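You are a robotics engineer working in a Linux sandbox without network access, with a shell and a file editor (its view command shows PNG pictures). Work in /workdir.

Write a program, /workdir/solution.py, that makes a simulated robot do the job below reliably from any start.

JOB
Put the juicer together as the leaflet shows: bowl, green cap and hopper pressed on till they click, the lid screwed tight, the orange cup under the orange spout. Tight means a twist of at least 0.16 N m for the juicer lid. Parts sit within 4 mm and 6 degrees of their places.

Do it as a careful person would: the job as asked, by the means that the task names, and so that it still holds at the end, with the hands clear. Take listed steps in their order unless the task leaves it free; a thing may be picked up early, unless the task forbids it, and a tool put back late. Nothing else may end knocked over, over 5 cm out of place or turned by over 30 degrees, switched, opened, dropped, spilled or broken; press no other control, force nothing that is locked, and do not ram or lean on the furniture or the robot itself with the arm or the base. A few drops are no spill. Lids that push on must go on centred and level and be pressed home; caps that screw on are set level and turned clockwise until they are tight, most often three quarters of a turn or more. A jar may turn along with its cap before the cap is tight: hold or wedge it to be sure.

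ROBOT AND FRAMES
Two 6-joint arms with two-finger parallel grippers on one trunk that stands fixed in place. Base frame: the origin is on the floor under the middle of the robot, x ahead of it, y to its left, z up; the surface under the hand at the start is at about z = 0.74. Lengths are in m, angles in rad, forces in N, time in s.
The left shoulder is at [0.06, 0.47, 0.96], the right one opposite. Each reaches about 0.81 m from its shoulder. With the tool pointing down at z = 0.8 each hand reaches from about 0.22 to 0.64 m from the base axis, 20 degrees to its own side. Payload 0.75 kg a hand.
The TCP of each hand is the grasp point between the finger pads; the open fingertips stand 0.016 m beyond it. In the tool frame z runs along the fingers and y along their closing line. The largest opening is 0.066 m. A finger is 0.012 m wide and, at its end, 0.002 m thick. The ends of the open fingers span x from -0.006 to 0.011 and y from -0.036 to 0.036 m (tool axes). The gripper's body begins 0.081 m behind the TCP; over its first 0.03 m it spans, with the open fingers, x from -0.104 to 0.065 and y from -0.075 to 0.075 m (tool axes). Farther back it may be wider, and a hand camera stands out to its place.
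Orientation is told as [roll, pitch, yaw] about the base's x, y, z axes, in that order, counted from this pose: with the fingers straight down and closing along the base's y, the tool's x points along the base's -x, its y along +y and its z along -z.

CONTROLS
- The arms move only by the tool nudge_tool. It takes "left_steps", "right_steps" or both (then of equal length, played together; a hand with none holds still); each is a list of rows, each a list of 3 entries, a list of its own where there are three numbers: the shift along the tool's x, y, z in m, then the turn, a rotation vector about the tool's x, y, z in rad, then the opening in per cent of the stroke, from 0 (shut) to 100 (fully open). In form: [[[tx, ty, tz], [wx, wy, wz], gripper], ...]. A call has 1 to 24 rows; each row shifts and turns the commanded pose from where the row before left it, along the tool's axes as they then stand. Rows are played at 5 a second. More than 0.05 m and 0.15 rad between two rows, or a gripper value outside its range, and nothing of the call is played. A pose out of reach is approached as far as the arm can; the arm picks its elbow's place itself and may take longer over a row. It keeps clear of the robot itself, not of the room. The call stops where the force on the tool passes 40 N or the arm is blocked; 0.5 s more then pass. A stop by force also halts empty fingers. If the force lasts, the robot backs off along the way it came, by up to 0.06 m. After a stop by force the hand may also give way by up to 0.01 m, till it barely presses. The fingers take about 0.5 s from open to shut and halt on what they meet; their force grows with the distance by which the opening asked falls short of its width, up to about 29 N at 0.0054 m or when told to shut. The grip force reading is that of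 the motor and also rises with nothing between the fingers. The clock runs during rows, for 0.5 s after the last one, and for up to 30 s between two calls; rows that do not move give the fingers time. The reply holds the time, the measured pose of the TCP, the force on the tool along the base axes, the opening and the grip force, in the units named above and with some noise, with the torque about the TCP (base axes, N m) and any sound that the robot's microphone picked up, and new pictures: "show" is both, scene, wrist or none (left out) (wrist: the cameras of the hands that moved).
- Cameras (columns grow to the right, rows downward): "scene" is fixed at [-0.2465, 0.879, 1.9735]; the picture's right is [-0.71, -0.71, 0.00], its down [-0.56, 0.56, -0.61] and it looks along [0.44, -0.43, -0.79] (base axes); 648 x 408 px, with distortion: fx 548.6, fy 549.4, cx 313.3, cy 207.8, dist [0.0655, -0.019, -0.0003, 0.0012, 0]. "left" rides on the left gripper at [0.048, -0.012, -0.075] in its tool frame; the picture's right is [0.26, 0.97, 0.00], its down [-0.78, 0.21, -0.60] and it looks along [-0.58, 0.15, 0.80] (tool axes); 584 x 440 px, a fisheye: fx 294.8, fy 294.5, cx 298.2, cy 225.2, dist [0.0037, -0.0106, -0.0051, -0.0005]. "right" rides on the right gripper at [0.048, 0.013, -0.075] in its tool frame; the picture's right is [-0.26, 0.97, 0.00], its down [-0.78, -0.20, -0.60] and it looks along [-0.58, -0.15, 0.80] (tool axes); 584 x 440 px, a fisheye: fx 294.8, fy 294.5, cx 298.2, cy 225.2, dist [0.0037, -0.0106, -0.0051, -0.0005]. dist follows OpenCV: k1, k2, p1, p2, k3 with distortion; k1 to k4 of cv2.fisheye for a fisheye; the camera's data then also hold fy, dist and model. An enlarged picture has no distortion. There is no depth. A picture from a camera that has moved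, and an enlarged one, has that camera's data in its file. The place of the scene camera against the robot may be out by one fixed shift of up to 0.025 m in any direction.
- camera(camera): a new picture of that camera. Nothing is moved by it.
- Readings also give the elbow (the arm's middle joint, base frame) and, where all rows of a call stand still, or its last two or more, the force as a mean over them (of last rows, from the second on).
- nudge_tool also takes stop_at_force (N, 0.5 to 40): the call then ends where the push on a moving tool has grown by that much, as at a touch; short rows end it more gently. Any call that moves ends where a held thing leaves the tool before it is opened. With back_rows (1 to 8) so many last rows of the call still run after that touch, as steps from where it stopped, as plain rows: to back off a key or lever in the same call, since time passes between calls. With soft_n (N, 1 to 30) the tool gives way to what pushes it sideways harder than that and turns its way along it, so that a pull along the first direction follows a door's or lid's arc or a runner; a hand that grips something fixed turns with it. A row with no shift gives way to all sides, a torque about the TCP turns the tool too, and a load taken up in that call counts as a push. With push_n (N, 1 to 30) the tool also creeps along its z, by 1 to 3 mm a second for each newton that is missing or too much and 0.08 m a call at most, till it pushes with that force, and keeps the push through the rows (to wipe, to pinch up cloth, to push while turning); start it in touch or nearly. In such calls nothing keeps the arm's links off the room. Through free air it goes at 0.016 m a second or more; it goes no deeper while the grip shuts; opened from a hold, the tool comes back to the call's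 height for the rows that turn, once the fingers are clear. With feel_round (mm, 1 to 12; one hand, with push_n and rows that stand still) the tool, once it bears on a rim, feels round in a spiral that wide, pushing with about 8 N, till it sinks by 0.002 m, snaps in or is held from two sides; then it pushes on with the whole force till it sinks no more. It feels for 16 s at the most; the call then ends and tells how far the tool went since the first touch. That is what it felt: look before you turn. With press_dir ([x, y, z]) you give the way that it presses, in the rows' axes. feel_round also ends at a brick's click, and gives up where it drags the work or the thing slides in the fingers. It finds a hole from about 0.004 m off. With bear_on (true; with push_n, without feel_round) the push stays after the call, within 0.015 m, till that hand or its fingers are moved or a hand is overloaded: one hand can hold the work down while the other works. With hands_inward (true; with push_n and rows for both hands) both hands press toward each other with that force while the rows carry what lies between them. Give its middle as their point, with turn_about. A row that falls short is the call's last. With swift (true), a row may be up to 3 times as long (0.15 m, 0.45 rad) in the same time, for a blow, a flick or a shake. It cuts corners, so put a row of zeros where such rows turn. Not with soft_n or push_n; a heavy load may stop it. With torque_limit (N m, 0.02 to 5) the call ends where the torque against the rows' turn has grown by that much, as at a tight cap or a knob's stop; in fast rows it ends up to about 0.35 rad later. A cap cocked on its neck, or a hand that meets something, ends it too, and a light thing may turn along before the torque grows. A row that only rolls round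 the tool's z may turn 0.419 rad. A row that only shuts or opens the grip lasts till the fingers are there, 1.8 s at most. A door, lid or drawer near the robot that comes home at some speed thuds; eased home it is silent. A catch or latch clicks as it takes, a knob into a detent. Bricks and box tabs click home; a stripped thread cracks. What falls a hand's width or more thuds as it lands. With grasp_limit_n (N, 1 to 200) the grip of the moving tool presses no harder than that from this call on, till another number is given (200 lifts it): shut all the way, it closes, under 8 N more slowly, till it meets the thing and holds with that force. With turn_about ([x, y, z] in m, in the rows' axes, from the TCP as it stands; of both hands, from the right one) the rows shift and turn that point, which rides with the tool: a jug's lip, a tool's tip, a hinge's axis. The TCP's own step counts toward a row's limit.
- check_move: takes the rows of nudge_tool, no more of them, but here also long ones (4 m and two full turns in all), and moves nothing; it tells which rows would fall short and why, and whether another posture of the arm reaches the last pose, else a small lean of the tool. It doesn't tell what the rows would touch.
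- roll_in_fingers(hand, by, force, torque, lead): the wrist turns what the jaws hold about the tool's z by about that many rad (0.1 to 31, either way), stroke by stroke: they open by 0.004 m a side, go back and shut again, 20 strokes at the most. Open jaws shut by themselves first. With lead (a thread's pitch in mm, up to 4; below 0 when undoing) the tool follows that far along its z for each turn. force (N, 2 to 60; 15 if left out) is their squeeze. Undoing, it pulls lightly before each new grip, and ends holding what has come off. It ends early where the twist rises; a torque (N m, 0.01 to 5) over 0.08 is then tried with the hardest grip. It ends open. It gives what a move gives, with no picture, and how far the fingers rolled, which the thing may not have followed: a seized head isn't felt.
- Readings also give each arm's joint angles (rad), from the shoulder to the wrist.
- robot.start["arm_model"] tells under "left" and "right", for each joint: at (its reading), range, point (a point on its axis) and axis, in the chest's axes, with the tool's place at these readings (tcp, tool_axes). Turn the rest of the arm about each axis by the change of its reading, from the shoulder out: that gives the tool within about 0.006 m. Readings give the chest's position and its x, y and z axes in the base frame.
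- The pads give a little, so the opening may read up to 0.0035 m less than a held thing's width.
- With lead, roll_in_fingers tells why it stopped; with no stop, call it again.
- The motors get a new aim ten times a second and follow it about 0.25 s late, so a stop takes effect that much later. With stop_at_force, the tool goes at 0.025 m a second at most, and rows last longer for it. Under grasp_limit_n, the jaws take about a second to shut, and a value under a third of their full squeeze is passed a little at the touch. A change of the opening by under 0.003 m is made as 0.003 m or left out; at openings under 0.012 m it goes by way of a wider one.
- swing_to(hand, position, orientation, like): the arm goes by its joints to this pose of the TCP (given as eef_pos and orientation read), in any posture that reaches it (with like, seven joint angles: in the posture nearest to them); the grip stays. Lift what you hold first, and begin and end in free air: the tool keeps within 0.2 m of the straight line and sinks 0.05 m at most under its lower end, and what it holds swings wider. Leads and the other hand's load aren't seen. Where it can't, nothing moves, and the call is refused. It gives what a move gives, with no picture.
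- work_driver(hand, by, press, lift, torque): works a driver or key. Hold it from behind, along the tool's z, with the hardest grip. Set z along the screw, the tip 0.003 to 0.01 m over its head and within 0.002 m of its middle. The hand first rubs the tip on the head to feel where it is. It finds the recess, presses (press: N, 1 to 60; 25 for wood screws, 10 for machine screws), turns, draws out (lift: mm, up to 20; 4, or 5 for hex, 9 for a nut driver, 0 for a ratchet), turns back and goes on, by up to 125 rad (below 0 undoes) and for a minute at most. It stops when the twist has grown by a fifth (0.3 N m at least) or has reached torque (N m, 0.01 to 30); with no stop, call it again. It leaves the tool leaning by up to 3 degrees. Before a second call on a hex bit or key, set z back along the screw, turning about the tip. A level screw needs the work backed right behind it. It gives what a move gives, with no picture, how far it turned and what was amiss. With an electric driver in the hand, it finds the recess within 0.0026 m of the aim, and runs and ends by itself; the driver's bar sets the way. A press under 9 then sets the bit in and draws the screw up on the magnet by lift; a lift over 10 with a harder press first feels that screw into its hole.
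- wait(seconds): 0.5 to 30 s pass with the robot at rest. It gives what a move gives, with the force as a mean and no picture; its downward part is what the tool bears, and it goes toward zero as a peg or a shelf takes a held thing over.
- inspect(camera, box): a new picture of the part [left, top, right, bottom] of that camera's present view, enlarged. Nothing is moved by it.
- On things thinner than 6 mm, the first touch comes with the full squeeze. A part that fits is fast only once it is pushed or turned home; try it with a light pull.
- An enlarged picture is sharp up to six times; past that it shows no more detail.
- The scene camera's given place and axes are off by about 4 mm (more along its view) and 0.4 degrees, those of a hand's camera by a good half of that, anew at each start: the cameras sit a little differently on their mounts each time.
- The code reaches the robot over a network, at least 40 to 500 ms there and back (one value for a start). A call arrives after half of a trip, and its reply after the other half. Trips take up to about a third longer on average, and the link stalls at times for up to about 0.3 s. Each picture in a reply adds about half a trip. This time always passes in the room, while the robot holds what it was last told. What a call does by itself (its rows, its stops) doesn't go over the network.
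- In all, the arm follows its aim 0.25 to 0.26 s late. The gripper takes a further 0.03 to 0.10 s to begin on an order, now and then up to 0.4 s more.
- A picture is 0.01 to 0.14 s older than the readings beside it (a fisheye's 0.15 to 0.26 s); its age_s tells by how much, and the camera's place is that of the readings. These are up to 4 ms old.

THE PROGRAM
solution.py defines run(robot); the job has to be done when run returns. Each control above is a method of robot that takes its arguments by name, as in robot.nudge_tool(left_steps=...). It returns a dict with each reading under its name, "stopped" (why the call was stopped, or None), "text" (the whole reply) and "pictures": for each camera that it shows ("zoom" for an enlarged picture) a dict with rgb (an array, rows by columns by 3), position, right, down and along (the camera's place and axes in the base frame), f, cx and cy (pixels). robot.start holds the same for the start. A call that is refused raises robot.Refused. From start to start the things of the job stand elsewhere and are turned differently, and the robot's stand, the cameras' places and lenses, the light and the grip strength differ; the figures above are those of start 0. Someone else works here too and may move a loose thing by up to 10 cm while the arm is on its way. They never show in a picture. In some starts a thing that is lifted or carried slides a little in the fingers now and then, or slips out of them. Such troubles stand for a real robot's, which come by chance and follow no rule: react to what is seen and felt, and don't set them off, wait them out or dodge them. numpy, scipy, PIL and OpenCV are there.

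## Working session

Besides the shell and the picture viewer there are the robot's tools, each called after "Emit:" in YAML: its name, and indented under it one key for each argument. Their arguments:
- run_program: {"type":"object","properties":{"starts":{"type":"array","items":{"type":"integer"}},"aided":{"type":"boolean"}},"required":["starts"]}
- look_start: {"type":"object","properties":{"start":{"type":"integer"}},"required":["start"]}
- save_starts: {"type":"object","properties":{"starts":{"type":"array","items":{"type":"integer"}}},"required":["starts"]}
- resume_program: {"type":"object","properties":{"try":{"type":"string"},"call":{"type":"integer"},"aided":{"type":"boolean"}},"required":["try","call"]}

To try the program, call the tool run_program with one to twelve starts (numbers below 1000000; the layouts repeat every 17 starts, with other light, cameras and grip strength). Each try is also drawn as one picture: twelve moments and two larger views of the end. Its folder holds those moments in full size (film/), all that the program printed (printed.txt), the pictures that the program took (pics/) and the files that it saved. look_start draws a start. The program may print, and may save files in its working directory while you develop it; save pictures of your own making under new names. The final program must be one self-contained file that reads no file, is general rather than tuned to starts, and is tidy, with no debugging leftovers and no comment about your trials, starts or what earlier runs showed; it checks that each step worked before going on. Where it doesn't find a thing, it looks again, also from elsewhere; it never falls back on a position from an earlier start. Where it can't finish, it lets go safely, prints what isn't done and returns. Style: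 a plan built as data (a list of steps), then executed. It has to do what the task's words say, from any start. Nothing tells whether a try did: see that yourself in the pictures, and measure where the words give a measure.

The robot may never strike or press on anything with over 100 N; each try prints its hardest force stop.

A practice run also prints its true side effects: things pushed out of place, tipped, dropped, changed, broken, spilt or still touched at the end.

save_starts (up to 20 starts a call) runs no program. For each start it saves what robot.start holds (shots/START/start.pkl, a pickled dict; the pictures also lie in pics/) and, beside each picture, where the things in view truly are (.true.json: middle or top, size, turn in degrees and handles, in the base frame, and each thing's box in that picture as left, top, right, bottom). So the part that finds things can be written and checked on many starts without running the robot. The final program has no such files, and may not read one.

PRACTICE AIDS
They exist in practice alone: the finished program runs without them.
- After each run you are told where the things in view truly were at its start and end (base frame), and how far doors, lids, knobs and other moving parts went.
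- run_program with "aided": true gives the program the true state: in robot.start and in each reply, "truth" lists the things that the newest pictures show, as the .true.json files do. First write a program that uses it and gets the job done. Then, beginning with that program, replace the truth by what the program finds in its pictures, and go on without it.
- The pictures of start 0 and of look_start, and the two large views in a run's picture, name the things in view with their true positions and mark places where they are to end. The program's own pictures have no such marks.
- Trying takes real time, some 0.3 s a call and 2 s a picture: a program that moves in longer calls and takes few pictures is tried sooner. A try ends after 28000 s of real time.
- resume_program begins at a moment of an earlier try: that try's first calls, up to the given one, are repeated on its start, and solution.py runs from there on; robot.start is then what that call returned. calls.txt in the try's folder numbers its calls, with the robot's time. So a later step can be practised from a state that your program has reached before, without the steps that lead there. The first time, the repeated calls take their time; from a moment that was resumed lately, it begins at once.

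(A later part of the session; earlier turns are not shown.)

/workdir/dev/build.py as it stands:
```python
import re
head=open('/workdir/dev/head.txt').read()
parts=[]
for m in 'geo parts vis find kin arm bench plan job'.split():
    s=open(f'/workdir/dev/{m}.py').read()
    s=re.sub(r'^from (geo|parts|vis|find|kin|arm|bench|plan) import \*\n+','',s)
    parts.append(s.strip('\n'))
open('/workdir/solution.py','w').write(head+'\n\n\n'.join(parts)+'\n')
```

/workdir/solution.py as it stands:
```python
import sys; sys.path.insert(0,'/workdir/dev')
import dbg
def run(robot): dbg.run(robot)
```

```bash
cd /workdir/dev; cat geo.py; cat vis.py; cat find.py
```

```text
from collections import namedtuple
from contextlib import suppress
from functools import cached_property

import cv2
import numpy as np
from scipy.spatial import ConvexHull, cKDTree
from scipy.spatial.transform import Rotation

MM = 0.001
TABLE_Z = 0.74
UP = np.array([0.0, 0.0, 1.0])


# ------------------------------------------------------------------ geometry

def frame(p=(0, 0, 0), w=(0, 0, 0)):
    """A pose from a position and a rotation vector."""
    T = np.eye(4)
    T[:3, :3] = cv2.Rodrigues(np.array(w, float))[0]
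    T[:3, 3] = p
    return T


def turn(yaw):
    return frame(w=(0, 0, yaw))


def inv(T):
    out = np.eye(4)
    out[:3, :3] = T[:3, :3].T
    out[:3, 3] = -T[:3, :3].T @ T[:3, 3]
    return out


def apply(T, points):
    return np.asarray(points) @ T[:3, :3].T + T[:3, 3]


def rotvec(T):
    return Rotation.from_matrix(T[:3, :3]).as_rotvec()


def unit(v):
    return v / np.maximum(np.linalg.norm(v, axis=-1, keepdims=True), 1e-12)


def yaw_of(T):
    return np.arctan2(T[1, 0], T[0, 0])


def slope_of(T):
    return np.arccos(np.clip(T[2, 2], -1, 1))


# -------------------------------------------------------------------- solids

class Lathe:
    """A solid of revolution; its profile (r, z in mm) runs outward, up and back in."""

    def __init__(self, paint, profile, at=(0, 0), soft=(), glossy=False):
        self.paint, self.glossy = paint, glossy
        self.profile = np.array(profile, float) * MM
        self.at = np.array([at[0], at[1], 0]) * MM
        step = np.diff(self.profile, axis=0)
        self.length = np.linalg.norm(step, axis=1)
        self.along = unit(step)
        self.normal = self.along[:, ::-1] * (1, -1)
        self.radius = np.linalg.norm(self.at) + np.linalg.norm(self.profile, axis=1).max()
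        self.rims = [k for k, (r, _) in enumerate(self.profile) if r > 0 and k not in soft]

    def edges(self, eye, spacing):
        """Points on the rims and on the outline seen from the eye, with their tangents."""
        points, tangents, e = [], [], eye - self.at
        depth = abs(e[2] - self.profile[:, 1].max() / 2)
        # Seen end on, a glossy wall mirrors what is round it, and only the near rims show.
        mirrors = self.glossy and np.hypot(e[0], e[1]) < 0.6 * depth
        for r, z in self.profile[self.rims]:
            if not mirrors or abs(e[2] - z) < depth:
                a = np.linspace(0, 2 * np.pi, max(12, int(2 * np.pi * r / spacing)), endpoint=False)
                points.append(np.c_[r * np.cos(a), r * np.sin(a), np.full(len(a), z)])
                tangents.append(np.c_[-np.sin(a), np.cos(a), np.zeros(len(a))])
        for (r, z), (nr, nz), (dr, dz), length in zip(self.profile, self.normal, self.along, self.length):
            cos = (nr * r + nz * (z - e[2])) / (nr * np.hypot(e[0], e[1]) + 1e-12)
            if abs(cos) < 1 and length > spacing and not mirrors:
                s = np.arange(spacing / 2, length, spacing)
                for a in np.arctan2(e[1], e[0]) + np.array([-1, 1]) * np.arccos(cos):
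                    t = np.array([dr * np.cos(a), dr * np.sin(a), dz])
                    points.append([r * np.cos(a), r * np.sin(a), z] + s[:, None] * t)
                    tangents.append(np.tile(t, (len(s), 1)))
        if not points:
            return np.zeros((0, 3)), np.zeros((0, 3))
        return np.vstack(points) + self.at, np.vstack(tangents)

    def surface(self, spacing):
        points = []
        for start, along, length in zip(self.profile, self.along, self.length):
            n = max(1, round(length / spacing))
            for r, z in start + along * ((np.arange(n) + 0.5) * length / n)[:, None]:
                a = np.linspace(0, 2 * np.pi, max(3, int(2 * np.pi * r / spacing)), endpoint=False) + 97 * z / MM
                points.append(np.c_[r * np.cos(a), r * np.sin(a), np.full(len(a), z)])
        return np.vstack(points) + self.at

    def distance(self, points):
        """From each point to the surface; negative inside."""
        p = points - self.at
        d = np.c_[np.hypot(p[:, 0], p[:, 1]), p[:, 2]][:, None] - self.profile[:-1]
        s = np.clip((d * self.along).sum(2), 0, self.length)
        level = np.diff(self.profile[:, 1] > p[:, 2:], axis=1)
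        walls = (level & ((d * self.normal).sum(2) * self.normal[:, 0] < 0)).sum(1)
        return np.linalg.norm(d - s[..., None] * self.along, axis=2).min(1) * (-1) ** walls

    def hit(self, eye, rays):
        """How far along each ray (in its own lengths) the solid is first met."""
        e = eye - self.at
        nr, nz = self.normal.T
        u = (self.normal * self.profile[:-1]).sum(1) - nz * e[2]
        v = -nz * rays[:, 2:]
        a = nr ** 2 * (rays[:, :2] ** 2).sum(1, keepdims=True) - v * v
        b = nr ** 2 * (rays[:, :2] @ e[:2])[:, None] - u * v
        c = nr ** 2 * (e[:2] @ e[:2]) - u * u
        root = np.sqrt(np.maximum(b * b - a * c, 0))
        first = np.full(len(rays), np.inf)
        for sign in (-1, 1):
            t = (-b + sign * root) / np.where(a == 0, 1e-18, a)
            r = np.hypot(e[0] + t * rays[:, :1], e[1] + t * rays[:, 1:2]) - self.profile[:-1, 0]
            z = e[2] + t * rays[:, 2:] - self.profile[:-1, 1]
            s = r * self.along[:, 0] + z * self.along[:, 1]
            on = (t > 0) & (s >= 0) & (s <= self.length) & (np.abs(r * nr + z * nz) < 1e-6)
            first = np.minimum(first, np.where(on, t, np.inf).min(1))
        return first


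class Hull:
    """The convex solid round some corner points (mm)."""

    def __init__(self, paint, corners):
        self.paint = paint
        self.corners = np.array(corners, float) * MM
        self.radius = np.linalg.norm(self.corners, axis=1).max()
        hull = ConvexHull(self.corners)
        self.normals, self.offsets = hull.equations[:, :3], -hull.equations[:, 3]
        self.lines = sorted((*sorted(set(hull.simplices[i]) & set(hull.simplices[j])), i, j)
                            for i, others in enumerate(hull.neighbors) for j in others
                            if i < j and self.normals[i] @ self.normals[j] < 0.9999)

    def edges(self, eye, spacing):
        facing = self.normals @ eye > self.offsets
        points, tangents = [], []
        for a, b, i, j in self.lines:
            if facing[i] != facing[j] or (facing[i] and self.normals[i] @ self.normals[j] < 0.5):
                a, b = self.corners[[a, b]]
                n = max(1, round(np.linalg.norm(b - a) / spacing))
                points.append(a + (b - a) * ((np.arange(n) + 0.5) / n)[:, None])
                tangents.append(np.tile(unit(b - a), (n, 1)))
        return np.vstack(points), np.vstack(tangents)

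    def surface(self, spacing):
        low, high = self.corners.min(0), self.corners.max(0)
        counts = np.maximum(2, np.round((high - low) / spacing)).astype(int)
        axes = [a + (b - a) * (np.arange(n) + 0.5) / n for a, b, n in zip(low, high, counts)]
        grid = np.stack(np.meshgrid(*axes), -1).reshape(-1, 3)
        gap = self.offsets - grid @ self.normals.T
        face, depth = gap.argmin(1), gap.min(1)
        points = grid + self.normals[face] * depth[:, None]
        return points[(depth > -spacing / 3) & (depth < spacing) & (self.distance(points) < 1e-6)]

    def distance(self, points):
        return (points @ self.normals.T - self.offsets).max(1)

    def hit(self, eye, rays):
        rate = rays @ self.normals.T
        t = (self.offsets - self.normals @ eye) / np.where(rate == 0, 1e-18, rate)
        enter = np.where(rate < 0, t, -np.inf).max(1)
        leave = np.where(rate >= 0, t, np.inf).min(1)
        return np.where((enter < leave) & (leave > 0), enter, np.inf)


def box(paint, x, y, z, yaw=0.0):
    return Hull(paint, apply(turn(yaw), [(a, b, c) for a in x for b in y for c in z]))


def ring(paint, inner, outer, low, high, at=(0, 0)):
    return Lathe(paint, [(inner, low), (outer, low), (outer, high), (inner, high), (inner, low)], at, soft=(4,))


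def plate(paint, half_x, half_y, radii, height):
    """A slab with rounded corners; radii are those at its +x and -x ends."""
    corners = []
    for k, (sx, sy) in enumerate([(1, 1), (-1, 1), (-1, -1), (1, -1)]):
        r = radii[sx < 0]
        corners += [(sx * (half_x - r) + r * np.cos(a), sy * (half_y - r) + r * np.sin(a), z)
                    for a in np.linspace(k, k + 1, 5) * np.pi / 2 for z in (0, height)]
    return Hull(paint, corners)


def placed(things, T):
    """The things (solids, pose), carried from the frame T into its parent."""
    return [(solids, T @ pose) for solids, pose in things]


def clearness(eye, points, things, margin=0.0006):
    """How well each point is seen from the eye past the things (solids, pose): 1 freely, little through glass, or 0."""
    out = np.ones(len(points))
    limit = 1 - margin / np.linalg.norm(points - eye, axis=1)
    for solids, pose in things:
        back = inv(pose)
        e = apply(back, eye)
        rays = apply(back, points) - e
        passes = np.linalg.norm(np.cross(unit(rays), e), axis=1)
        for solid in solids:
            near = np.flatnonzero((passes < solid.radius) & (out > 0))
            out[near[solid.hit(e, rays[near]) < limit[near]]] *= 0.25 * (solid.paint == "glass")
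    return out


def gap(points, things, far=0.04):
    """The least distance from the points to the things (solids, pose), told up to far."""
    least = far
    for solids, pose in things:
        own = apply(inv(pose), points)
        away = np.linalg.norm(own, axis=1)
        for solid in solids:
            near = away < solid.radius + least
            if near.any():
                least = min(least, solid.distance(own[near]).min())
    return least


def skin(solids, spacing):
    return np.vstack([solid.surface(spacing) for solid in solids])


def finger(side):
    """One finger in the tool frame, with the jaws shut."""
    def section(z, x0, x1, y0, y1):
        return [(x, side * y, z) for x in (x0, x1) for y in (y0, y1)]
    tip, neck = section(15.2, -1, 8.4, 0, 2.5), section(-20, -13.2, 15.6, 3, 17)
    return [Hull("black", tip + neck),
            Hull("black", neck + section(-34, -19, 19, 4, 23) + section(-46, -25, 28, 4, 25)
                 + section(-57, -29, 29, 4, 25) + section(-80, -20, 22, 4, 25))]
from parts import *


# -------------------------------------------------------------------- vision

def adjoint(T):
    """Carries small motions (shift, turn) from the frame T into its parent."""
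    R, p = T[:3, :3], T[:3, 3]
    return np.block([[R, np.cross(p, R.T).T], [np.zeros((3, 3)), R]])


def doubt(T, shift, tilt):
    """The covariance of a pose that is unsure by so much along and about its own axes."""
    A = adjoint(T) * np.r_[np.ones(3) * shift, np.ones(3) * tilt]
    return A @ A.T + 1e-12 * np.eye(6)


def carried(cov, T):
    """A covariance of small motions, carried from the frame T into its parent."""
    return adjoint(T) @ cov @ adjoint(T).T


def moved(T, twist):
    """The pose T after a small motion that is given in its parent frame."""
    own = adjoint(inv(T)) @ twist
    return T @ frame(own[:3], own[3:])


def difference(T, origin):
    """The small motion, in the parent frame, that takes origin to T."""
    own = inv(origin) @ T
    return adjoint(origin) @ np.r_[own[:3, 3], rotvec(own)]


def camera_pose(picture):
    u, _, v = np.linalg.svd(np.array([picture["right"], picture["down"], picture["along"]]).T)
    T = frame(picture["position"])
    T[:3, :3] = u @ v
    return T


class View:
    """An undistorted picture, as brightness and two colour contrasts on a log scale."""

    def __init__(self, picture, scale):
        self.f = picture["f"] * scale
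        self.centre = (np.array([picture["cx"], picture["cy"]]) + 0.5) * scale - 0.5
        self.rgb = cv2.resize(picture["rgb"], None, fx=scale, fy=scale, interpolation=cv2.INTER_AREA)
        rgb = cv2.GaussianBlur(self.rgb.astype(np.float32), (0, 0), 0.8)
        r, g, b = np.log(rgb + 0.2 * np.percentile(rgb, 75) + 3).transpose(2, 0, 1)
        self.colour = np.dstack([(r + g + b) / 3, 2 * (r - b), 2.5 * (g - (r + b) / 2)]).astype(np.float32)
        self.size = np.array(self.colour.shape[1::-1])

    def project(self, points):
        return points[..., :2] / np.maximum(points[..., 2:], 1e-3) * self.f + self.centre

    def shows(self, pixels):
        return ((pixels > 2) & (pixels < self.size - 3)).all(-1)

    @cached_property
    def edge_maps(self):
        """Edge strength in eight directions, at half size, for each width of blur."""
        small = cv2.GaussianBlur(self.colour, (0, 0), 0.9)[::2, ::2]
        gx, gy = (cv2.Sobel(small, -1, *d) / 8 for d in ((1, 0), (0, 1)))
        strength = [np.linalg.norm(gx * np.cos(a) + gy * np.sin(a), axis=2) for a in np.arange(8) * np.pi / 8]
        maps = {blur: [] for blur in BLURS}
        for k in range(8):
            g = np.maximum(strength[k] - 1.5 * strength[k - 4], 0).astype(np.float32) ** 2
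            g /= g + 0.025 ** 2
            for blur in BLURS:
                peak = cv2.GaussianBlur(g, (0, 0), blur / 2) - cv2.GaussianBlur(g, (0, 0), 4 + blur)
                maps[blur].append(np.pad(peak, 1))
        return {blur: np.array(m) for blur, m in maps.items()}

    def edges_across(self, pixels, normals, reach):
        """Offsets and strengths of the picture's edges along each normal."""
        d = np.arange(-reach - 1, reach + 1.01, 0.5)
        line = pixels[:, None] + normals[:, None] * d[:, None]
        colour = sum(cv2.remap(self.colour, (line + normals[:, None, ::-1] * (s, -s)).astype(np.float32), None,
                               cv2.INTER_LINEAR, borderMode=cv2.BORDER_REPLICATE) for s in (-1.3, 0, 1.3)) / 3
        g = np.linalg.norm(colour[:, 2:] - colour[:, :-2], axis=2)
        a, b, c = g[:, :-2], g[:, 1:-1], g[:, 2:]
        peak = (b > a) & (b >= c)
        offsets = d[2:-2] + 0.25 * peak * (a - c) / np.minimum(a - 2 * b + c, -1e-9)
        return offsets, peak * b ** 3 / (b ** 3 + 0.035 ** 3)


BLURS = (7, 3.5, 1.8)

# A fit's score is the share of its outline that lies on edges of the picture.
FAIR, GOOD, CLEAR = 0.34, 0.46, 0.6
Fit = namedtuple("Fit", "pose cov score count")


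def outline(view, things, T, blockers):
    """The visible edge points of things at the camera-frame pose T: pixels, normals, rates of change, clearness."""
    points, tangents = [], []
    things = placed(things, T)
    for solids, pose in things:
        spacing = max(4 * pose[2, 3] / view.f, 0.0006)
        for solid in solids:
            p, t = solid.edges(inv(pose)[:3, 3], spacing)
            points.append(apply(pose, p))
            tangents.append(t @ pose[:3, :3].T)
    points, tangents = np.vstack(points), np.vstack(tangents)
    keep = view.shows(view.project(points)) & (points[:, 2] > 0.02)
    clear = clearness(np.zeros(3), points[keep], things + list(blockers))
    points, tangents, clear = points[keep][clear > 0], tangents[keep][clear > 0], clear[clear > 0]
    pixels = view.project(points)
    normals = unit(view.project(points + 1e-4 * tangents) - pixels)[:, ::-1] * (1, -1)
    by_point = np.zeros((len(points), 2, 3))
    by_point[:, 0, 0] = by_point[:, 1, 1] = 1
    by_point[:, :, 2] = -points[:, :2] / points[:, 2:]
    by_point *= view.f / points[:, 2, None, None]
    return pixels, normals, np.concatenate([by_point, np.cross(points[:, None], by_point)], 2), clear


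def search(view, things, T, cov, blockers, keep):
    """A few likely poses within the doubt cov, found by a swarm that narrows step by step, and the doubt left."""
    pixels, normals, rates, clear = outline(view, things, T, blockers)
    if len(pixels) < 20:
        return [], cov
    rng = np.random.default_rng(0)
    some = np.argsort(rng.random(len(pixels)) / clear)[:220]
    pixels, normals, rates = pixels[some], normals[some], rates[some]
    root = np.linalg.cholesky(cov)
    _, spread, axes = np.linalg.svd(np.einsum("ni,nij->nj", normals, rates) @ root, full_matrices=False)
    spread, basis = spread / np.sqrt(len(pixels)) + 1e-9, root @ axes.T
    shifts = (rates @ basis).astype(np.float32).reshape(-1, 6) / 2
    bins = np.round(np.arctan2(normals[:, 1], normals[:, 0]) / (np.pi / 8)).astype(int) % 8
    swarm = rng.normal(size=(int(np.clip(3 * spread[0] * spread[1], 600, 12000)), 6)) * [1.4, 1.4, 1, 1, 1, 1]
    for blur in np.repeat([b for b in BLURS if b < 2 * spread[0] or b == BLURS[-1]], 3):
        maps = view.edge_maps[blur]
        at = ((swarm.astype(np.float32) @ shifts.T).reshape(len(swarm), -1, 2) + (pixels / 2 + 1.5)).astype(int)
        score = maps[bins, at[..., 1].clip(0, maps.shape[1] - 1), at[..., 0].clip(0, maps.shape[2] - 1)].mean(1)
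        order = np.argsort(-score * np.exp(-0.008 * (swarm ** 2).sum(1)))[:400]
        best = swarm[order]
        apart = np.linalg.norm((best[:, None] - best) * spread, axis=2)
        best = best[np.tril(apart < 1.5 * blur, -1).sum(1) < 6][:60]
        jitter = np.minimum(0.6 * blur / spread, 0.6) * rng.normal(size=(20, len(best), 6))
        swarm = np.vstack([best, (best + jitter).reshape(-1, 6)])
    picked = []
    for z in best:
        if len(picked) < keep and all(np.linalg.norm((z - other) * spread) > 2.5 for other in picked):
            picked.append(z)
    return [moved(T, basis @ z) for z in picked], basis / (1 + (spread / 8) ** 2) @ basis.T


def refine(view, things, T, prior, cov, blockers):
    """Draws the outline on to the nearest edges of the picture."""
    firm = np.linalg.inv(cov)
    for widths in ((3, 2.5, 2, 1.5), (1.5, 1.2, 1, 1, 0.9, 0.9)):
        pixels, normals, rates, clear = outline(view, things, T, blockers)
        if len(pixels) < 20:
            return Fit(prior, cov, 0.0, 0)
        J = np.einsum("ni,nij->nj", normals, rates)
        offsets, strengths = view.edges_across(pixels, normals, int(3 * widths[0]))
        away, twist = difference(T, prior), np.zeros(6)
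        for width in widths:
            pull = strengths * np.exp(-0.5 * ((offsets - (J @ twist)[:, None]) / width) ** 2)
            total = pull.sum(1) + 1e-9
            weight = total / (total + 0.25) * min(0.5, 100 / len(J))
            information = J.T @ (J * weight[:, None]) + firm
            twist = np.linalg.solve(information, J.T @ (weight * (pull * offsets).sum(1) / total) - firm @ away)
        T = moved(T, twist)
    away = difference(T, prior)
    return Fit(T, np.linalg.inv(information), np.average(pull.max(1), weights=clear) - 0.002 * away @ firm @ away, len(J))


def fit(view, things, prior, cov, blockers=()):
    """The camera-frame pose at which the things' edges best match the picture."""
    rough, left = search(view, things, prior, cov, blockers, 3)
    starts = rough[:1] + [T for start in rough for T in search(view, things, start, left, blockers, 1)[0]]
    fits = [refine(view, things, T, prior, cov, blockers) for T in starts]
    return max(fits, key=lambda f: f.score, default=Fit(prior, cov, 0.0, 0))
from vis import *


# ------------------------------------------------------------ finding by colour

# Brightness and two colour contrasts of each paint against the table's wood, and how much they vary.
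PAINTS = {
    "wood": ((0.1, 0, 0), (0.25, 0.07, 0.025)),
    "black": ((-0.85, -0.15, -0.03), (0.35, 0.2, 0.045)),
    "brown": ((-0.46, 0.32, 0), (0.3, 0.17, 0.05)),
    "glass": ((-0.04, -0.24, -0.01), (0.2, 0.09, 0.025)),
    "green": ((-0.28, 0.03, 0.48), (0.35, 0.22, 0.16)),
    "grey": ((-0.05, -0.43, -0.05), (0.28, 0.12, 0.025)),
    "mesh": ((-0.4, -0.3, -0.03), (0.27, 0.17, 0.035)),
    "orange": ((-0.4, 1.0, 0.12), (0.35, 0.32, 0.11)),
    "red": ((-0.45, 0.5, -0.35), (0.3, 0.3, 0.11)),
    "white": ((0.48, -0.38, -0.04), (0.25, 0.11, 0.025)),
}
WARM, NEUTRAL = ("red", "brown", "orange"), ("black", "glass", "grey", "mesh", "steel", "white", "print")
WORK_AREA = np.array([(0.16, -0.52), (0.88, 1.0)])


def table_grid(low, high, step):
    x, y = np.meshgrid(np.arange(low[0], high[0], step), np.arange(low[1], high[1], step))
    return np.c_[x.ravel(), y.ravel(), np.full(x.size, TABLE_Z)]


def paint_maps(view, camera):
    """For each paint, how much each pixel looks like it; the maps have a blank border."""
    rgb = cv2.GaussianBlur(view.rgb.astype(np.float32), (0, 0), 0.7)
    pixels = view.project(apply(inv(camera), table_grid((0.26, -0.35), (0.66, 0.85), 0.01)))
    table = rgb[tuple(pixels[view.shows(pixels)].astype(int).T[::-1])]
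    table = table[table[:, 0] > 1.25 * table[:, 2]]
    wood = np.median(table if len(table) else rgb.reshape(-1, 3), axis=0) + 1
    r, g, b = np.log(rgb / wood + 0.15).transpose(2, 0, 1)
    colour = np.dstack([(r + g + b) / 3, r - b, g - (r + b) / 2])
    like = {paint: (1 + (((colour - mean) / spread) ** 2).sum(2) / 5) ** -4.0 for paint, (mean, spread) in PAINTS.items()}
    maps = {paint: m / (m + like["wood"] + like["black"] * (paint not in NEUTRAL) + 0.03) for paint, m in like.items()}
    detail = np.abs(colour[..., 0] - cv2.GaussianBlur(colour[..., 0], (0, 0), 2))
    maps["print"] = (np.minimum(cv2.GaussianBlur(detail, (0, 0), 4) / 0.08, 1)
                     * np.minimum(cv2.GaussianBlur(maps["white"] + maps["grey"], (0, 0), 4) / 0.3, 1))
    return {paint: np.pad(m, 1).astype(np.float32) for paint, m in maps.items()}


def erase(view, camera, maps, things):
    """Blanks the maps of their own and of like paints where these things are seen, so as not to find them again."""
    for solids, pose in placed(things, inv(camera)):
        for solid in solids:
            points = apply(pose, solid.edges(inv(pose)[:3, 3], 0.008)[0])
            pixels = view.project(points[points[:, 2] > 0.02]).clip(-9999, 9999).astype(np.int32) + 1
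            paints = next((paints for paints in (WARM, NEUTRAL) if solid.paint in paints), [solid.paint])
            for paint in set(paints) & set(maps) if len(pixels) else []:
                cv2.fillConvexPoly(maps[paint], cv2.convexHull(pixels), 0)


def colour_template(things, eye, count=26):
    """Points spread over the things as seen from the eye, by paint, and points just outside their outline."""
    points = np.vstack([apply(pose, skin(solids, 0.02)) for solids, pose in things])
    middle = (points.max(0) + points.min(0)) / 2
    across = np.linalg.svd((middle - eye)[None])[2][1:]
    reach = np.abs((points - middle) @ across.T).max(0) * 1.3 + 0.006
    rays = middle + np.stack(np.meshgrid(*np.linspace(-reach, reach, count).T), -1).reshape(-1, 2) @ across - eye
    depths = np.array([solid.hit(apply(inv(pose), eye), rays @ pose[:3, :3]) for solids, pose in things for solid in solids])
    inside = np.isfinite(depths.min(0))
    paints = np.array([solid.paint for solids, _ in things for solid in solids])[depths.argmin(0)]
    points = eye + rays * np.where(inside, depths.min(0), 1)[:, None]
    rim = cv2.dilate(inside.reshape(count, count).astype(np.uint8), np.ones((5, 5), np.uint8)).ravel() > inside
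    return {paint: points[inside & (paints == paint)] for paint in sorted(set(paints[inside]) - {"steel"})}, points[rim]


def colour_scores(view, camera, maps, things, shifts):
    """How well the colours suit the things after each of some short shifts along the table."""
    def pixels(points):
        return view.project(apply(inv(camera), points))

    def share(paint, points):
        at = (pixels(points[::1 + len(points) // 60]) + offsets[:, None] + 1.5).astype(int)
        return maps[paint][at[..., 1].clip(0, view.size[1] + 1), at[..., 0].clip(0, view.size[0] + 1)].mean(1)
    inside, rim = colour_template(things, camera[:3, 3])
    offsets = pixels(rim.mean(0) + shifts) - pixels(rim.mean(0))
    weights = {paint: np.sqrt(len(points)) for paint, points in inside.items()}
    total = sum(weights[paint] * share(paint, points) * (1 - share(paint, rim)) for paint, points in inside.items())
    return total / sum(weights.values())


def likely_places(view, camera, maps, things, stances):
    """Poses on the table, in any of the stances, at which the things suit the colours, each after its score."""
    step = np.clip(max(solid.radius for solid in things[0][0]) / 12, 0.004, 0.012)
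    cell, found = 0.22 * (camera[2, 3] - TABLE_Z), []
    for corner in table_grid(*WORK_AREA, cell):
        places = table_grid(corner[:2], np.minimum(corner[:2] + cell, WORK_AREA[1]), step)
        places = places[view.shows(view.project(apply(inv(camera), places)))]
        for stance in stances if len(places) else []:
            middle = places.mean(0)
            scores = colour_scores(view, camera, maps, placed(things, frame(middle) @ stance), places - middle)
            found += [(scores[k], frame(places[k]) @ stance) for k in np.argsort(-scores)[:40:3]]
    return found
```

```bash
cd /workdir/dev; python build.py; python - <<'E'
import ast,re,collections
src=open('/workdir/solution.py').read()
t=ast.parse(src)
defs=[]
for n in ast.walk(t):
    if isinstance(n,(ast.FunctionDef,ast.ClassDef)): defs.append(n.name)
for n in t.body:
    if isinstance(n,ast.Assign):
        for x in n.targets:
            for y in ast.walk(x):
                if isinstance(y,ast.Name): defs.append(y.id)
    if isinstance(n,(ast.Import,ast.ImportFrom)):
        for a in n.names: defs.append((a.asname or a.name).split('.')[0])
for d in sorted(set(defs)):
    c=len(re.findall(r'\b'+d+r'\b',src))
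    if c<2: print('unused',d)
top=[n.name for n in t.body if isinstance(n,(ast.FunctionDef,ast.ClassDef))]
print([k for k,v in collections.Counter(top).items() if v>1])
print(max(len(l) for l in src.splitlines()), len(src.splitlines()))
E
python -m pyflakes /workdir/solution.py 2>&1 | head
```

```text
[]
128 1920
python3.13: No module named pyflakes
```

Emit:
run_program:
  starts: [100,101,102,103,104,105]

```text
start 100: the program ran to its end; ended at 801 s after 578 calls; force stops 0; side effects: none; picture: runs/052_start100/film.png
truly, at the start (base frame, m): juicer base middle [0.348, 0.106, 0.802], turned 2.0 degrees; juice cup middle [0.43, -0.099, 0.779], turned 155.0 degrees; pulp cup middle [0.265, -0.261, 0.779], turned -49.0 degrees; wiper frame middle [0.529, 0.566, 0.775], turned -33.0 degrees; juicer strainer middle [0.616, -0.155, 0.782], turned -22.0 degrees; juicer auger middle [0.328, -0.052, 0.787], turned 178.0 degrees; food pusher middle [0.42, -0.215, 0.786], turned 121.0 degrees; juicer bowl middle [0.276, 0.425, 0.77], turned -105.0 degrees; drip stop cap middle [0.338, -0.155, 0.751], turned -127.0 degrees; juicer lid middle [0.494, 0.352, 0.792], turned 151.0 degrees; juicer hopper middle [0.509, -0.339, 0.758], turned 164.0 degrees; juicer leaflet middle [0.704, 0.139, 0.873], turned -90.0 degrees
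truly, at the end (base frame, m): juicer base middle [0.348, 0.105, 0.802], turned 2.0 degrees; juice cup middle [0.467, 0.109, 0.791], turned -86.0 degrees; pulp cup middle [0.229, 0.099, 0.791], turned -145.0 degrees; wiper frame middle [0.348, 0.106, 0.875], turned -93.0 degrees; juicer strainer middle [0.347, 0.105, 0.883], turned 69.0 degrees; juicer auger middle [0.347, 0.106, 0.891], turned -54.0 degrees; food pusher middle [0.349, 0.104, 0.995], turned 167.0 degrees; juicer bowl middle [0.351, 0.118, 0.865], turned 2.0 degrees; drip stop cap middle [0.44, 0.109, 0.874], turned 178.0 degrees; juicer lid middle [0.348, 0.105, 0.938], turned 91.0 degrees; juicer hopper middle [0.348, 0.105, 0.997], turned 141.0 degrees
juice cup: the auger is not where it was
The juicer is put together.

start 101: the program ran to its end; ended at 722 s after 517 calls; force stops 0; side effects: none; picture: runs/052_start101/film.png
truly, at the start (base frame, m): juicer base middle [0.437, 0.203, 0.802], turned -93.0 degrees; juice cup middle [0.308, -0.126, 0.779], turned 171.0 degrees; pulp cup middle [0.288, -0.282, 0.779], turned -52.0 degrees; wiper frame middle [0.479, 0.713, 0.775], turned 30.0 degrees; juicer strainer middle [0.545, -0.051, 0.782], turned -70.0 degrees; juicer auger middle [0.268, 0.106, 0.787], turned -105.0 degrees; food pusher middle [0.249, -0.032, 0.786], turned 124.0 degrees; juicer bowl middle [0.273, 0.513, 0.77], turned -103.0 degrees; drip stop cap middle [0.314, 0.258, 0.751], turned 23.0 degrees; juicer lid middle [0.455, 0.478, 0.792], turned -96.0 degrees; juicer hopper middle [0.501, -0.253, 0.758], turned -117.0 degrees; juicer leaflet middle [0.678, 0.334, 0.873], turned -88.0 degrees
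truly, at the end (base frame, m): juicer base middle [0.437, 0.203, 0.802], turned -93.0 degrees; juice cup middle [0.432, 0.086, 0.791], turned 134.0 degrees; pulp cup middle [0.446, 0.321, 0.791], turned -25.0 degrees; wiper frame middle [0.437, 0.204, 0.875], turned -43.0 degrees; juicer strainer middle [0.437, 0.204, 0.883], turned 19.0 degrees; juicer auger middle [0.437, 0.205, 0.891], turned -79.0 degrees; food pusher middle [0.439, 0.204, 0.995], turned 105.0 degrees; juicer bowl middle [0.449, 0.2, 0.865], turned -93.0 degrees; drip stop cap middle [0.433, 0.111, 0.874], turned -108.0 degrees; juicer lid middle [0.437, 0.203, 0.938], turned -160.0 degrees; juicer hopper middle [0.437, 0.203, 0.997], turned -67.0 degrees; white bake box lid flap middle [0.357, -0.943, 0.741], turned to 0.0 degrees (shut 90.0, open 0.0); white bake box lid middle [0.357, -1.044, 0.741], turned to 0.0 degrees (shut 90.0, open 0.0); white bake box left lid wing middle [0.261, -1.041, 0.741], turned to 0.0 degrees (shut 90.0, open 0.0); white bake box right lid wing middle [0.453, -1.041, 0.741], turned to 0.0 degrees (shut 90.0, open 0.0); white bake box back wall middle [0.357, -1.151, 0.741], turned to -0.0 degrees (shut 90.0, open 0.0)
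truly, parts that move: white bake box lid flap turns from 90 (shut) to 0 (open) degrees: 0 at the start, 0 to 0 on the way, 0 at the end; white bake box lid turns from 90 (shut) to 0 (open) degrees: 0 at the start, 0 to 0 on the way, 0 at the end; white bake box left lid wing turns from 90 (shut) to 0 (open) degrees: 0 at the start, 0 to 0 on the way, 0 at the end; white bake box right lid wing turns from 90 (shut) to 0 (open) degrees: 0 at the start, 0 to 0 on the way, 0 at the end; white bake box back wall turns from 90 (shut) to 0 (open) degrees: -0 at the start, -0 to -0 on the way, -0 at the end
The juicer is put together.

start 102: the program ran to its end; ended at 711 s after 473 calls; force stops 0; side effects: none; picture: runs/052_start102/film.png
truly, at the start (base frame, m): juicer base middle [0.459, 0.206, 0.802], turned -2.0 degrees; juice cup middle [0.324, 0.031, 0.779], turned 159.0 degrees; pulp cup middle [0.317, -0.076, 0.779], turned -30.0 degrees; wiper frame middle [0.658, 0.704, 0.775], turned -154.0 degrees; juicer strainer middle [0.559, -0.015, 0.782], turned -88.0 degrees; juicer auger middle [0.449, 0.015, 0.787], turned -95.0 degrees; food pusher middle [0.343, -0.195, 0.786], turned -55.0 degrees; juicer bowl middle [0.375, 0.602, 0.77], turned -76.0 degrees; drip stop cap middle [0.458, -0.198, 0.751], turned -151.0 degrees; juicer lid middle [0.598, 0.482, 0.792], turned 166.0 degrees; juicer hopper middle [0.58, -0.209, 0.758], turned -85.0 degrees
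truly, at the end (base frame, m): juicer base middle [0.459, 0.206, 0.802], turned -2.0 degrees; juice cup middle [0.577, 0.2, 0.791], turned -158.0 degrees; pulp cup middle [0.342, 0.211, 0.791], turned 28.0 degrees; wiper frame middle [0.457, 0.206, 0.875], turned 57.0 degrees; juicer strainer middle [0.459, 0.207, 0.883], turned -40.0 degrees; juicer auger middle [0.46, 0.206, 0.891], turned -82.0 degrees; food pusher middle [0.46, 0.205, 0.995], turned -9.0 degrees; juicer bowl middle [0.462, 0.218, 0.865], turned -2.0 degrees; drip stop cap middle [0.551, 0.202, 0.874], turned -31.0 degrees; juicer lid middle [0.459, 0.206, 0.938], turned 106.0 degrees; juicer hopper middle [0.459, 0.206, 0.997], turned 38.0 degrees; white bake box left lid wing middle [0.361, -0.991, 0.741], turned to 0.0 degrees (shut 90.0, open 0.0); white bake box lid flap middle [0.457, -0.893, 0.741], turned to 0.0 degrees (shut 90.0, open 0.0); white bake box lid middle [0.457, -0.995, 0.741], turned to 0.0 degrees (shut 90.0, open 0.0); white bake box left back ear middle [0.351, -1.101, 0.741], turned to 0.0 degrees (shut 90.0, open 0.0); white bake box back wall middle [0.457, -1.101, 0.741], turned to -0.0 degrees (shut 90.0, open 0.0)
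truly, parts that move: white bake box left lid wing turns from 90 (shut) to 0 (open) degrees: 0 at the start, 0 to 0 on the way, 0 at the end; white bake box lid flap turns from 90 (shut) to 0 (open) degrees: 0 at the start, 0 to 0 on the way, 0 at the end; white bake box lid turns from 90 (shut) to 0 (open) degrees: 0 at the start, 0 to 0 on the way, 0 at the end; white bake box left back ear turns from 90 (shut) to 0 (open) degrees: 0 at the start, 0 to 0 on the way, 0 at the end; white bake box back wall turns from 90 (shut) to 0 (open) degrees: -0 at the start, -0 to -0 on the way, -0 at the end
The juicer is put together.

start 103: the program ran to its end; ended at 557 s after 417 calls; force stops 0; side effects: none; picture: runs/052_start103/film.png
truly, at the start (base frame, m): juicer base middle [0.468, 0.276, 0.802], turned 177.0 degrees; juice cup middle [0.359, -0.018, 0.779], turned 17.0 degrees; pulp cup middle [0.433, -0.269, 0.779], turned 125.0 degrees; wiper frame middle [0.653, 0.679, 0.775], turned 0.0 degrees; juicer strainer middle [0.578, 0.072, 0.782], turned 118.0 degrees; juicer auger middle [0.315, -0.114, 0.787], turned -127.0 degrees; food pusher middle [0.444, 0.028, 0.786], turned 16.0 degrees; juicer bowl middle [0.397, 0.642, 0.77], turned -87.0 degrees; drip stop cap middle [0.457, -0.084, 0.751], turned 49.0 degrees; juicer lid middle [0.576, 0.491, 0.792], turned -19.0 degrees; juicer hopper middle [0.614, -0.13, 0.758], turned 23.0 degrees
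truly, at the end (base frame, m): juicer base middle [0.468, 0.276, 0.802], turned 177.0 degrees; juice cup middle [0.351, 0.284, 0.791], turned 87.0 degrees; pulp cup middle [0.587, 0.269, 0.791], turned -146.0 degrees; wiper frame middle [0.467, 0.277, 0.875], turned 54.0 degrees; juicer strainer middle [0.469, 0.277, 0.883], turned -172.0 degrees; juicer auger middle [0.469, 0.277, 0.891], turned -100.0 degrees; food pusher middle [0.468, 0.276, 0.995], turned 42.0 degrees; juicer bowl middle [0.464, 0.264, 0.865], turned 177.0 degrees; drip stop cap middle [0.376, 0.281, 0.874], turned 120.0 degrees; juicer lid middle [0.468, 0.276, 0.938], turned -68.0 degrees; juicer hopper middle [0.468, 0.276, 0.997], turned 60.0 degrees
The juicer is put together.

start 104: the program ran to its end; ended at 822 s after 528 calls; force stops 0; side effects: none; picture: runs/052_start104/film.png
truly, at the start (base frame, m): juicer base middle [0.397, 0.1, 0.802], turned -90.0 degrees; juice cup middle [0.241, -0.283, 0.779], turned 111.0 degrees; pulp cup middle [0.367, -0.377, 0.779], turned 58.0 degrees; wiper frame middle [0.543, 0.502, 0.775], turned -5.0 degrees; juicer strainer middle [0.364, -0.256, 0.782], turned -95.0 degrees; juicer auger middle [0.253, -0.415, 0.787], turned -158.0 degrees; food pusher middle [0.245, 0.027, 0.786], turned -33.0 degrees; juicer bowl middle [0.28, 0.401, 0.77], turned -74.0 degrees; drip stop cap middle [0.271, 0.176, 0.751], turned 21.0 degrees; juicer lid middle [0.472, 0.345, 0.792], turned -176.0 degrees; juicer hopper middle [0.522, -0.228, 0.758], turned -106.0 degrees; juicer leaflet middle [0.706, 0.141, 0.873], turned -96.0 degrees
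truly, at the end (base frame, m): juicer base middle [0.397, 0.1, 0.802], turned -90.0 degrees; juice cup middle [0.397, -0.02, 0.791], turned 52.0 degrees; pulp cup middle [0.398, 0.217, 0.791], turned 17.0 degrees; wiper frame middle [0.396, 0.1, 0.875], turned -67.0 degrees; juicer strainer middle [0.397, 0.098, 0.883], turned -77.0 degrees; juicer auger middle [0.397, 0.1, 0.891], turned -97.0 degrees; food pusher middle [0.398, 0.1, 0.995], turned -62.0 degrees; juicer bowl middle [0.409, 0.097, 0.865], turned -90.0 degrees; drip stop cap middle [0.396, 0.008, 0.874], turned 56.0 degrees; juicer lid middle [0.397, 0.1, 0.938], turned 128.0 degrees; juicer hopper middle [0.397, 0.1, 0.997], turned -16.0 degrees
juice cup: the juice cup is not where it was
The juicer is put together.

start 105: the program ran to its end; ended at 623 s after 403 calls; force stops 0; side effects: none; picture: runs/052_start105/film.png
truly, at the start (base frame, m): juicer base middle [0.346, 0.349, 0.802], turned -4.0 degrees; juice cup middle [0.363, -0.088, 0.779], turned 126.0 degrees; pulp cup middle [0.238, -0.048, 0.779], turned 116.0 degrees; wiper frame middle [0.433, 0.764, 0.775], turned 45.0 degrees; juicer strainer middle [0.409, 0.091, 0.782], turned 107.0 degrees; juicer auger middle [0.282, 0.175, 0.787], turned -178.0 degrees; food pusher middle [0.383, 0.203, 0.786], turned 29.0 degrees; juicer bowl middle [0.255, 0.634, 0.77], turned 94.0 degrees; drip stop cap middle [0.452, 0.201, 0.751], turned -76.0 degrees; juicer lid middle [0.496, 0.551, 0.792], turned 107.0 degrees; juicer hopper middle [0.567, -0.096, 0.758], turned -133.0 degrees
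truly, at the end (base frame, m): juicer base middle [0.346, 0.348, 0.802], turned -4.0 degrees; juice cup middle [0.464, 0.338, 0.791], turned 34.0 degrees; pulp cup middle [0.228, 0.355, 0.791], turned 100.0 degrees; wiper frame middle [0.345, 0.349, 0.875], turned -19.0 degrees; juicer strainer middle [0.347, 0.348, 0.883], turned 118.0 degrees; juicer auger middle [0.347, 0.348, 0.891], turned -136.0 degrees; food pusher middle [0.345, 0.347, 0.995], turned 41.0 degrees; juicer bowl middle [0.35, 0.36, 0.865], turned -3.0 degrees; drip stop cap middle [0.438, 0.343, 0.874], turned -32.0 degrees; juicer lid middle [0.346, 0.348, 0.938], turned 44.0 degrees; juicer hopper middle [0.346, 0.348, 0.997], turned 14.0 degrees
The juicer is put together.
```

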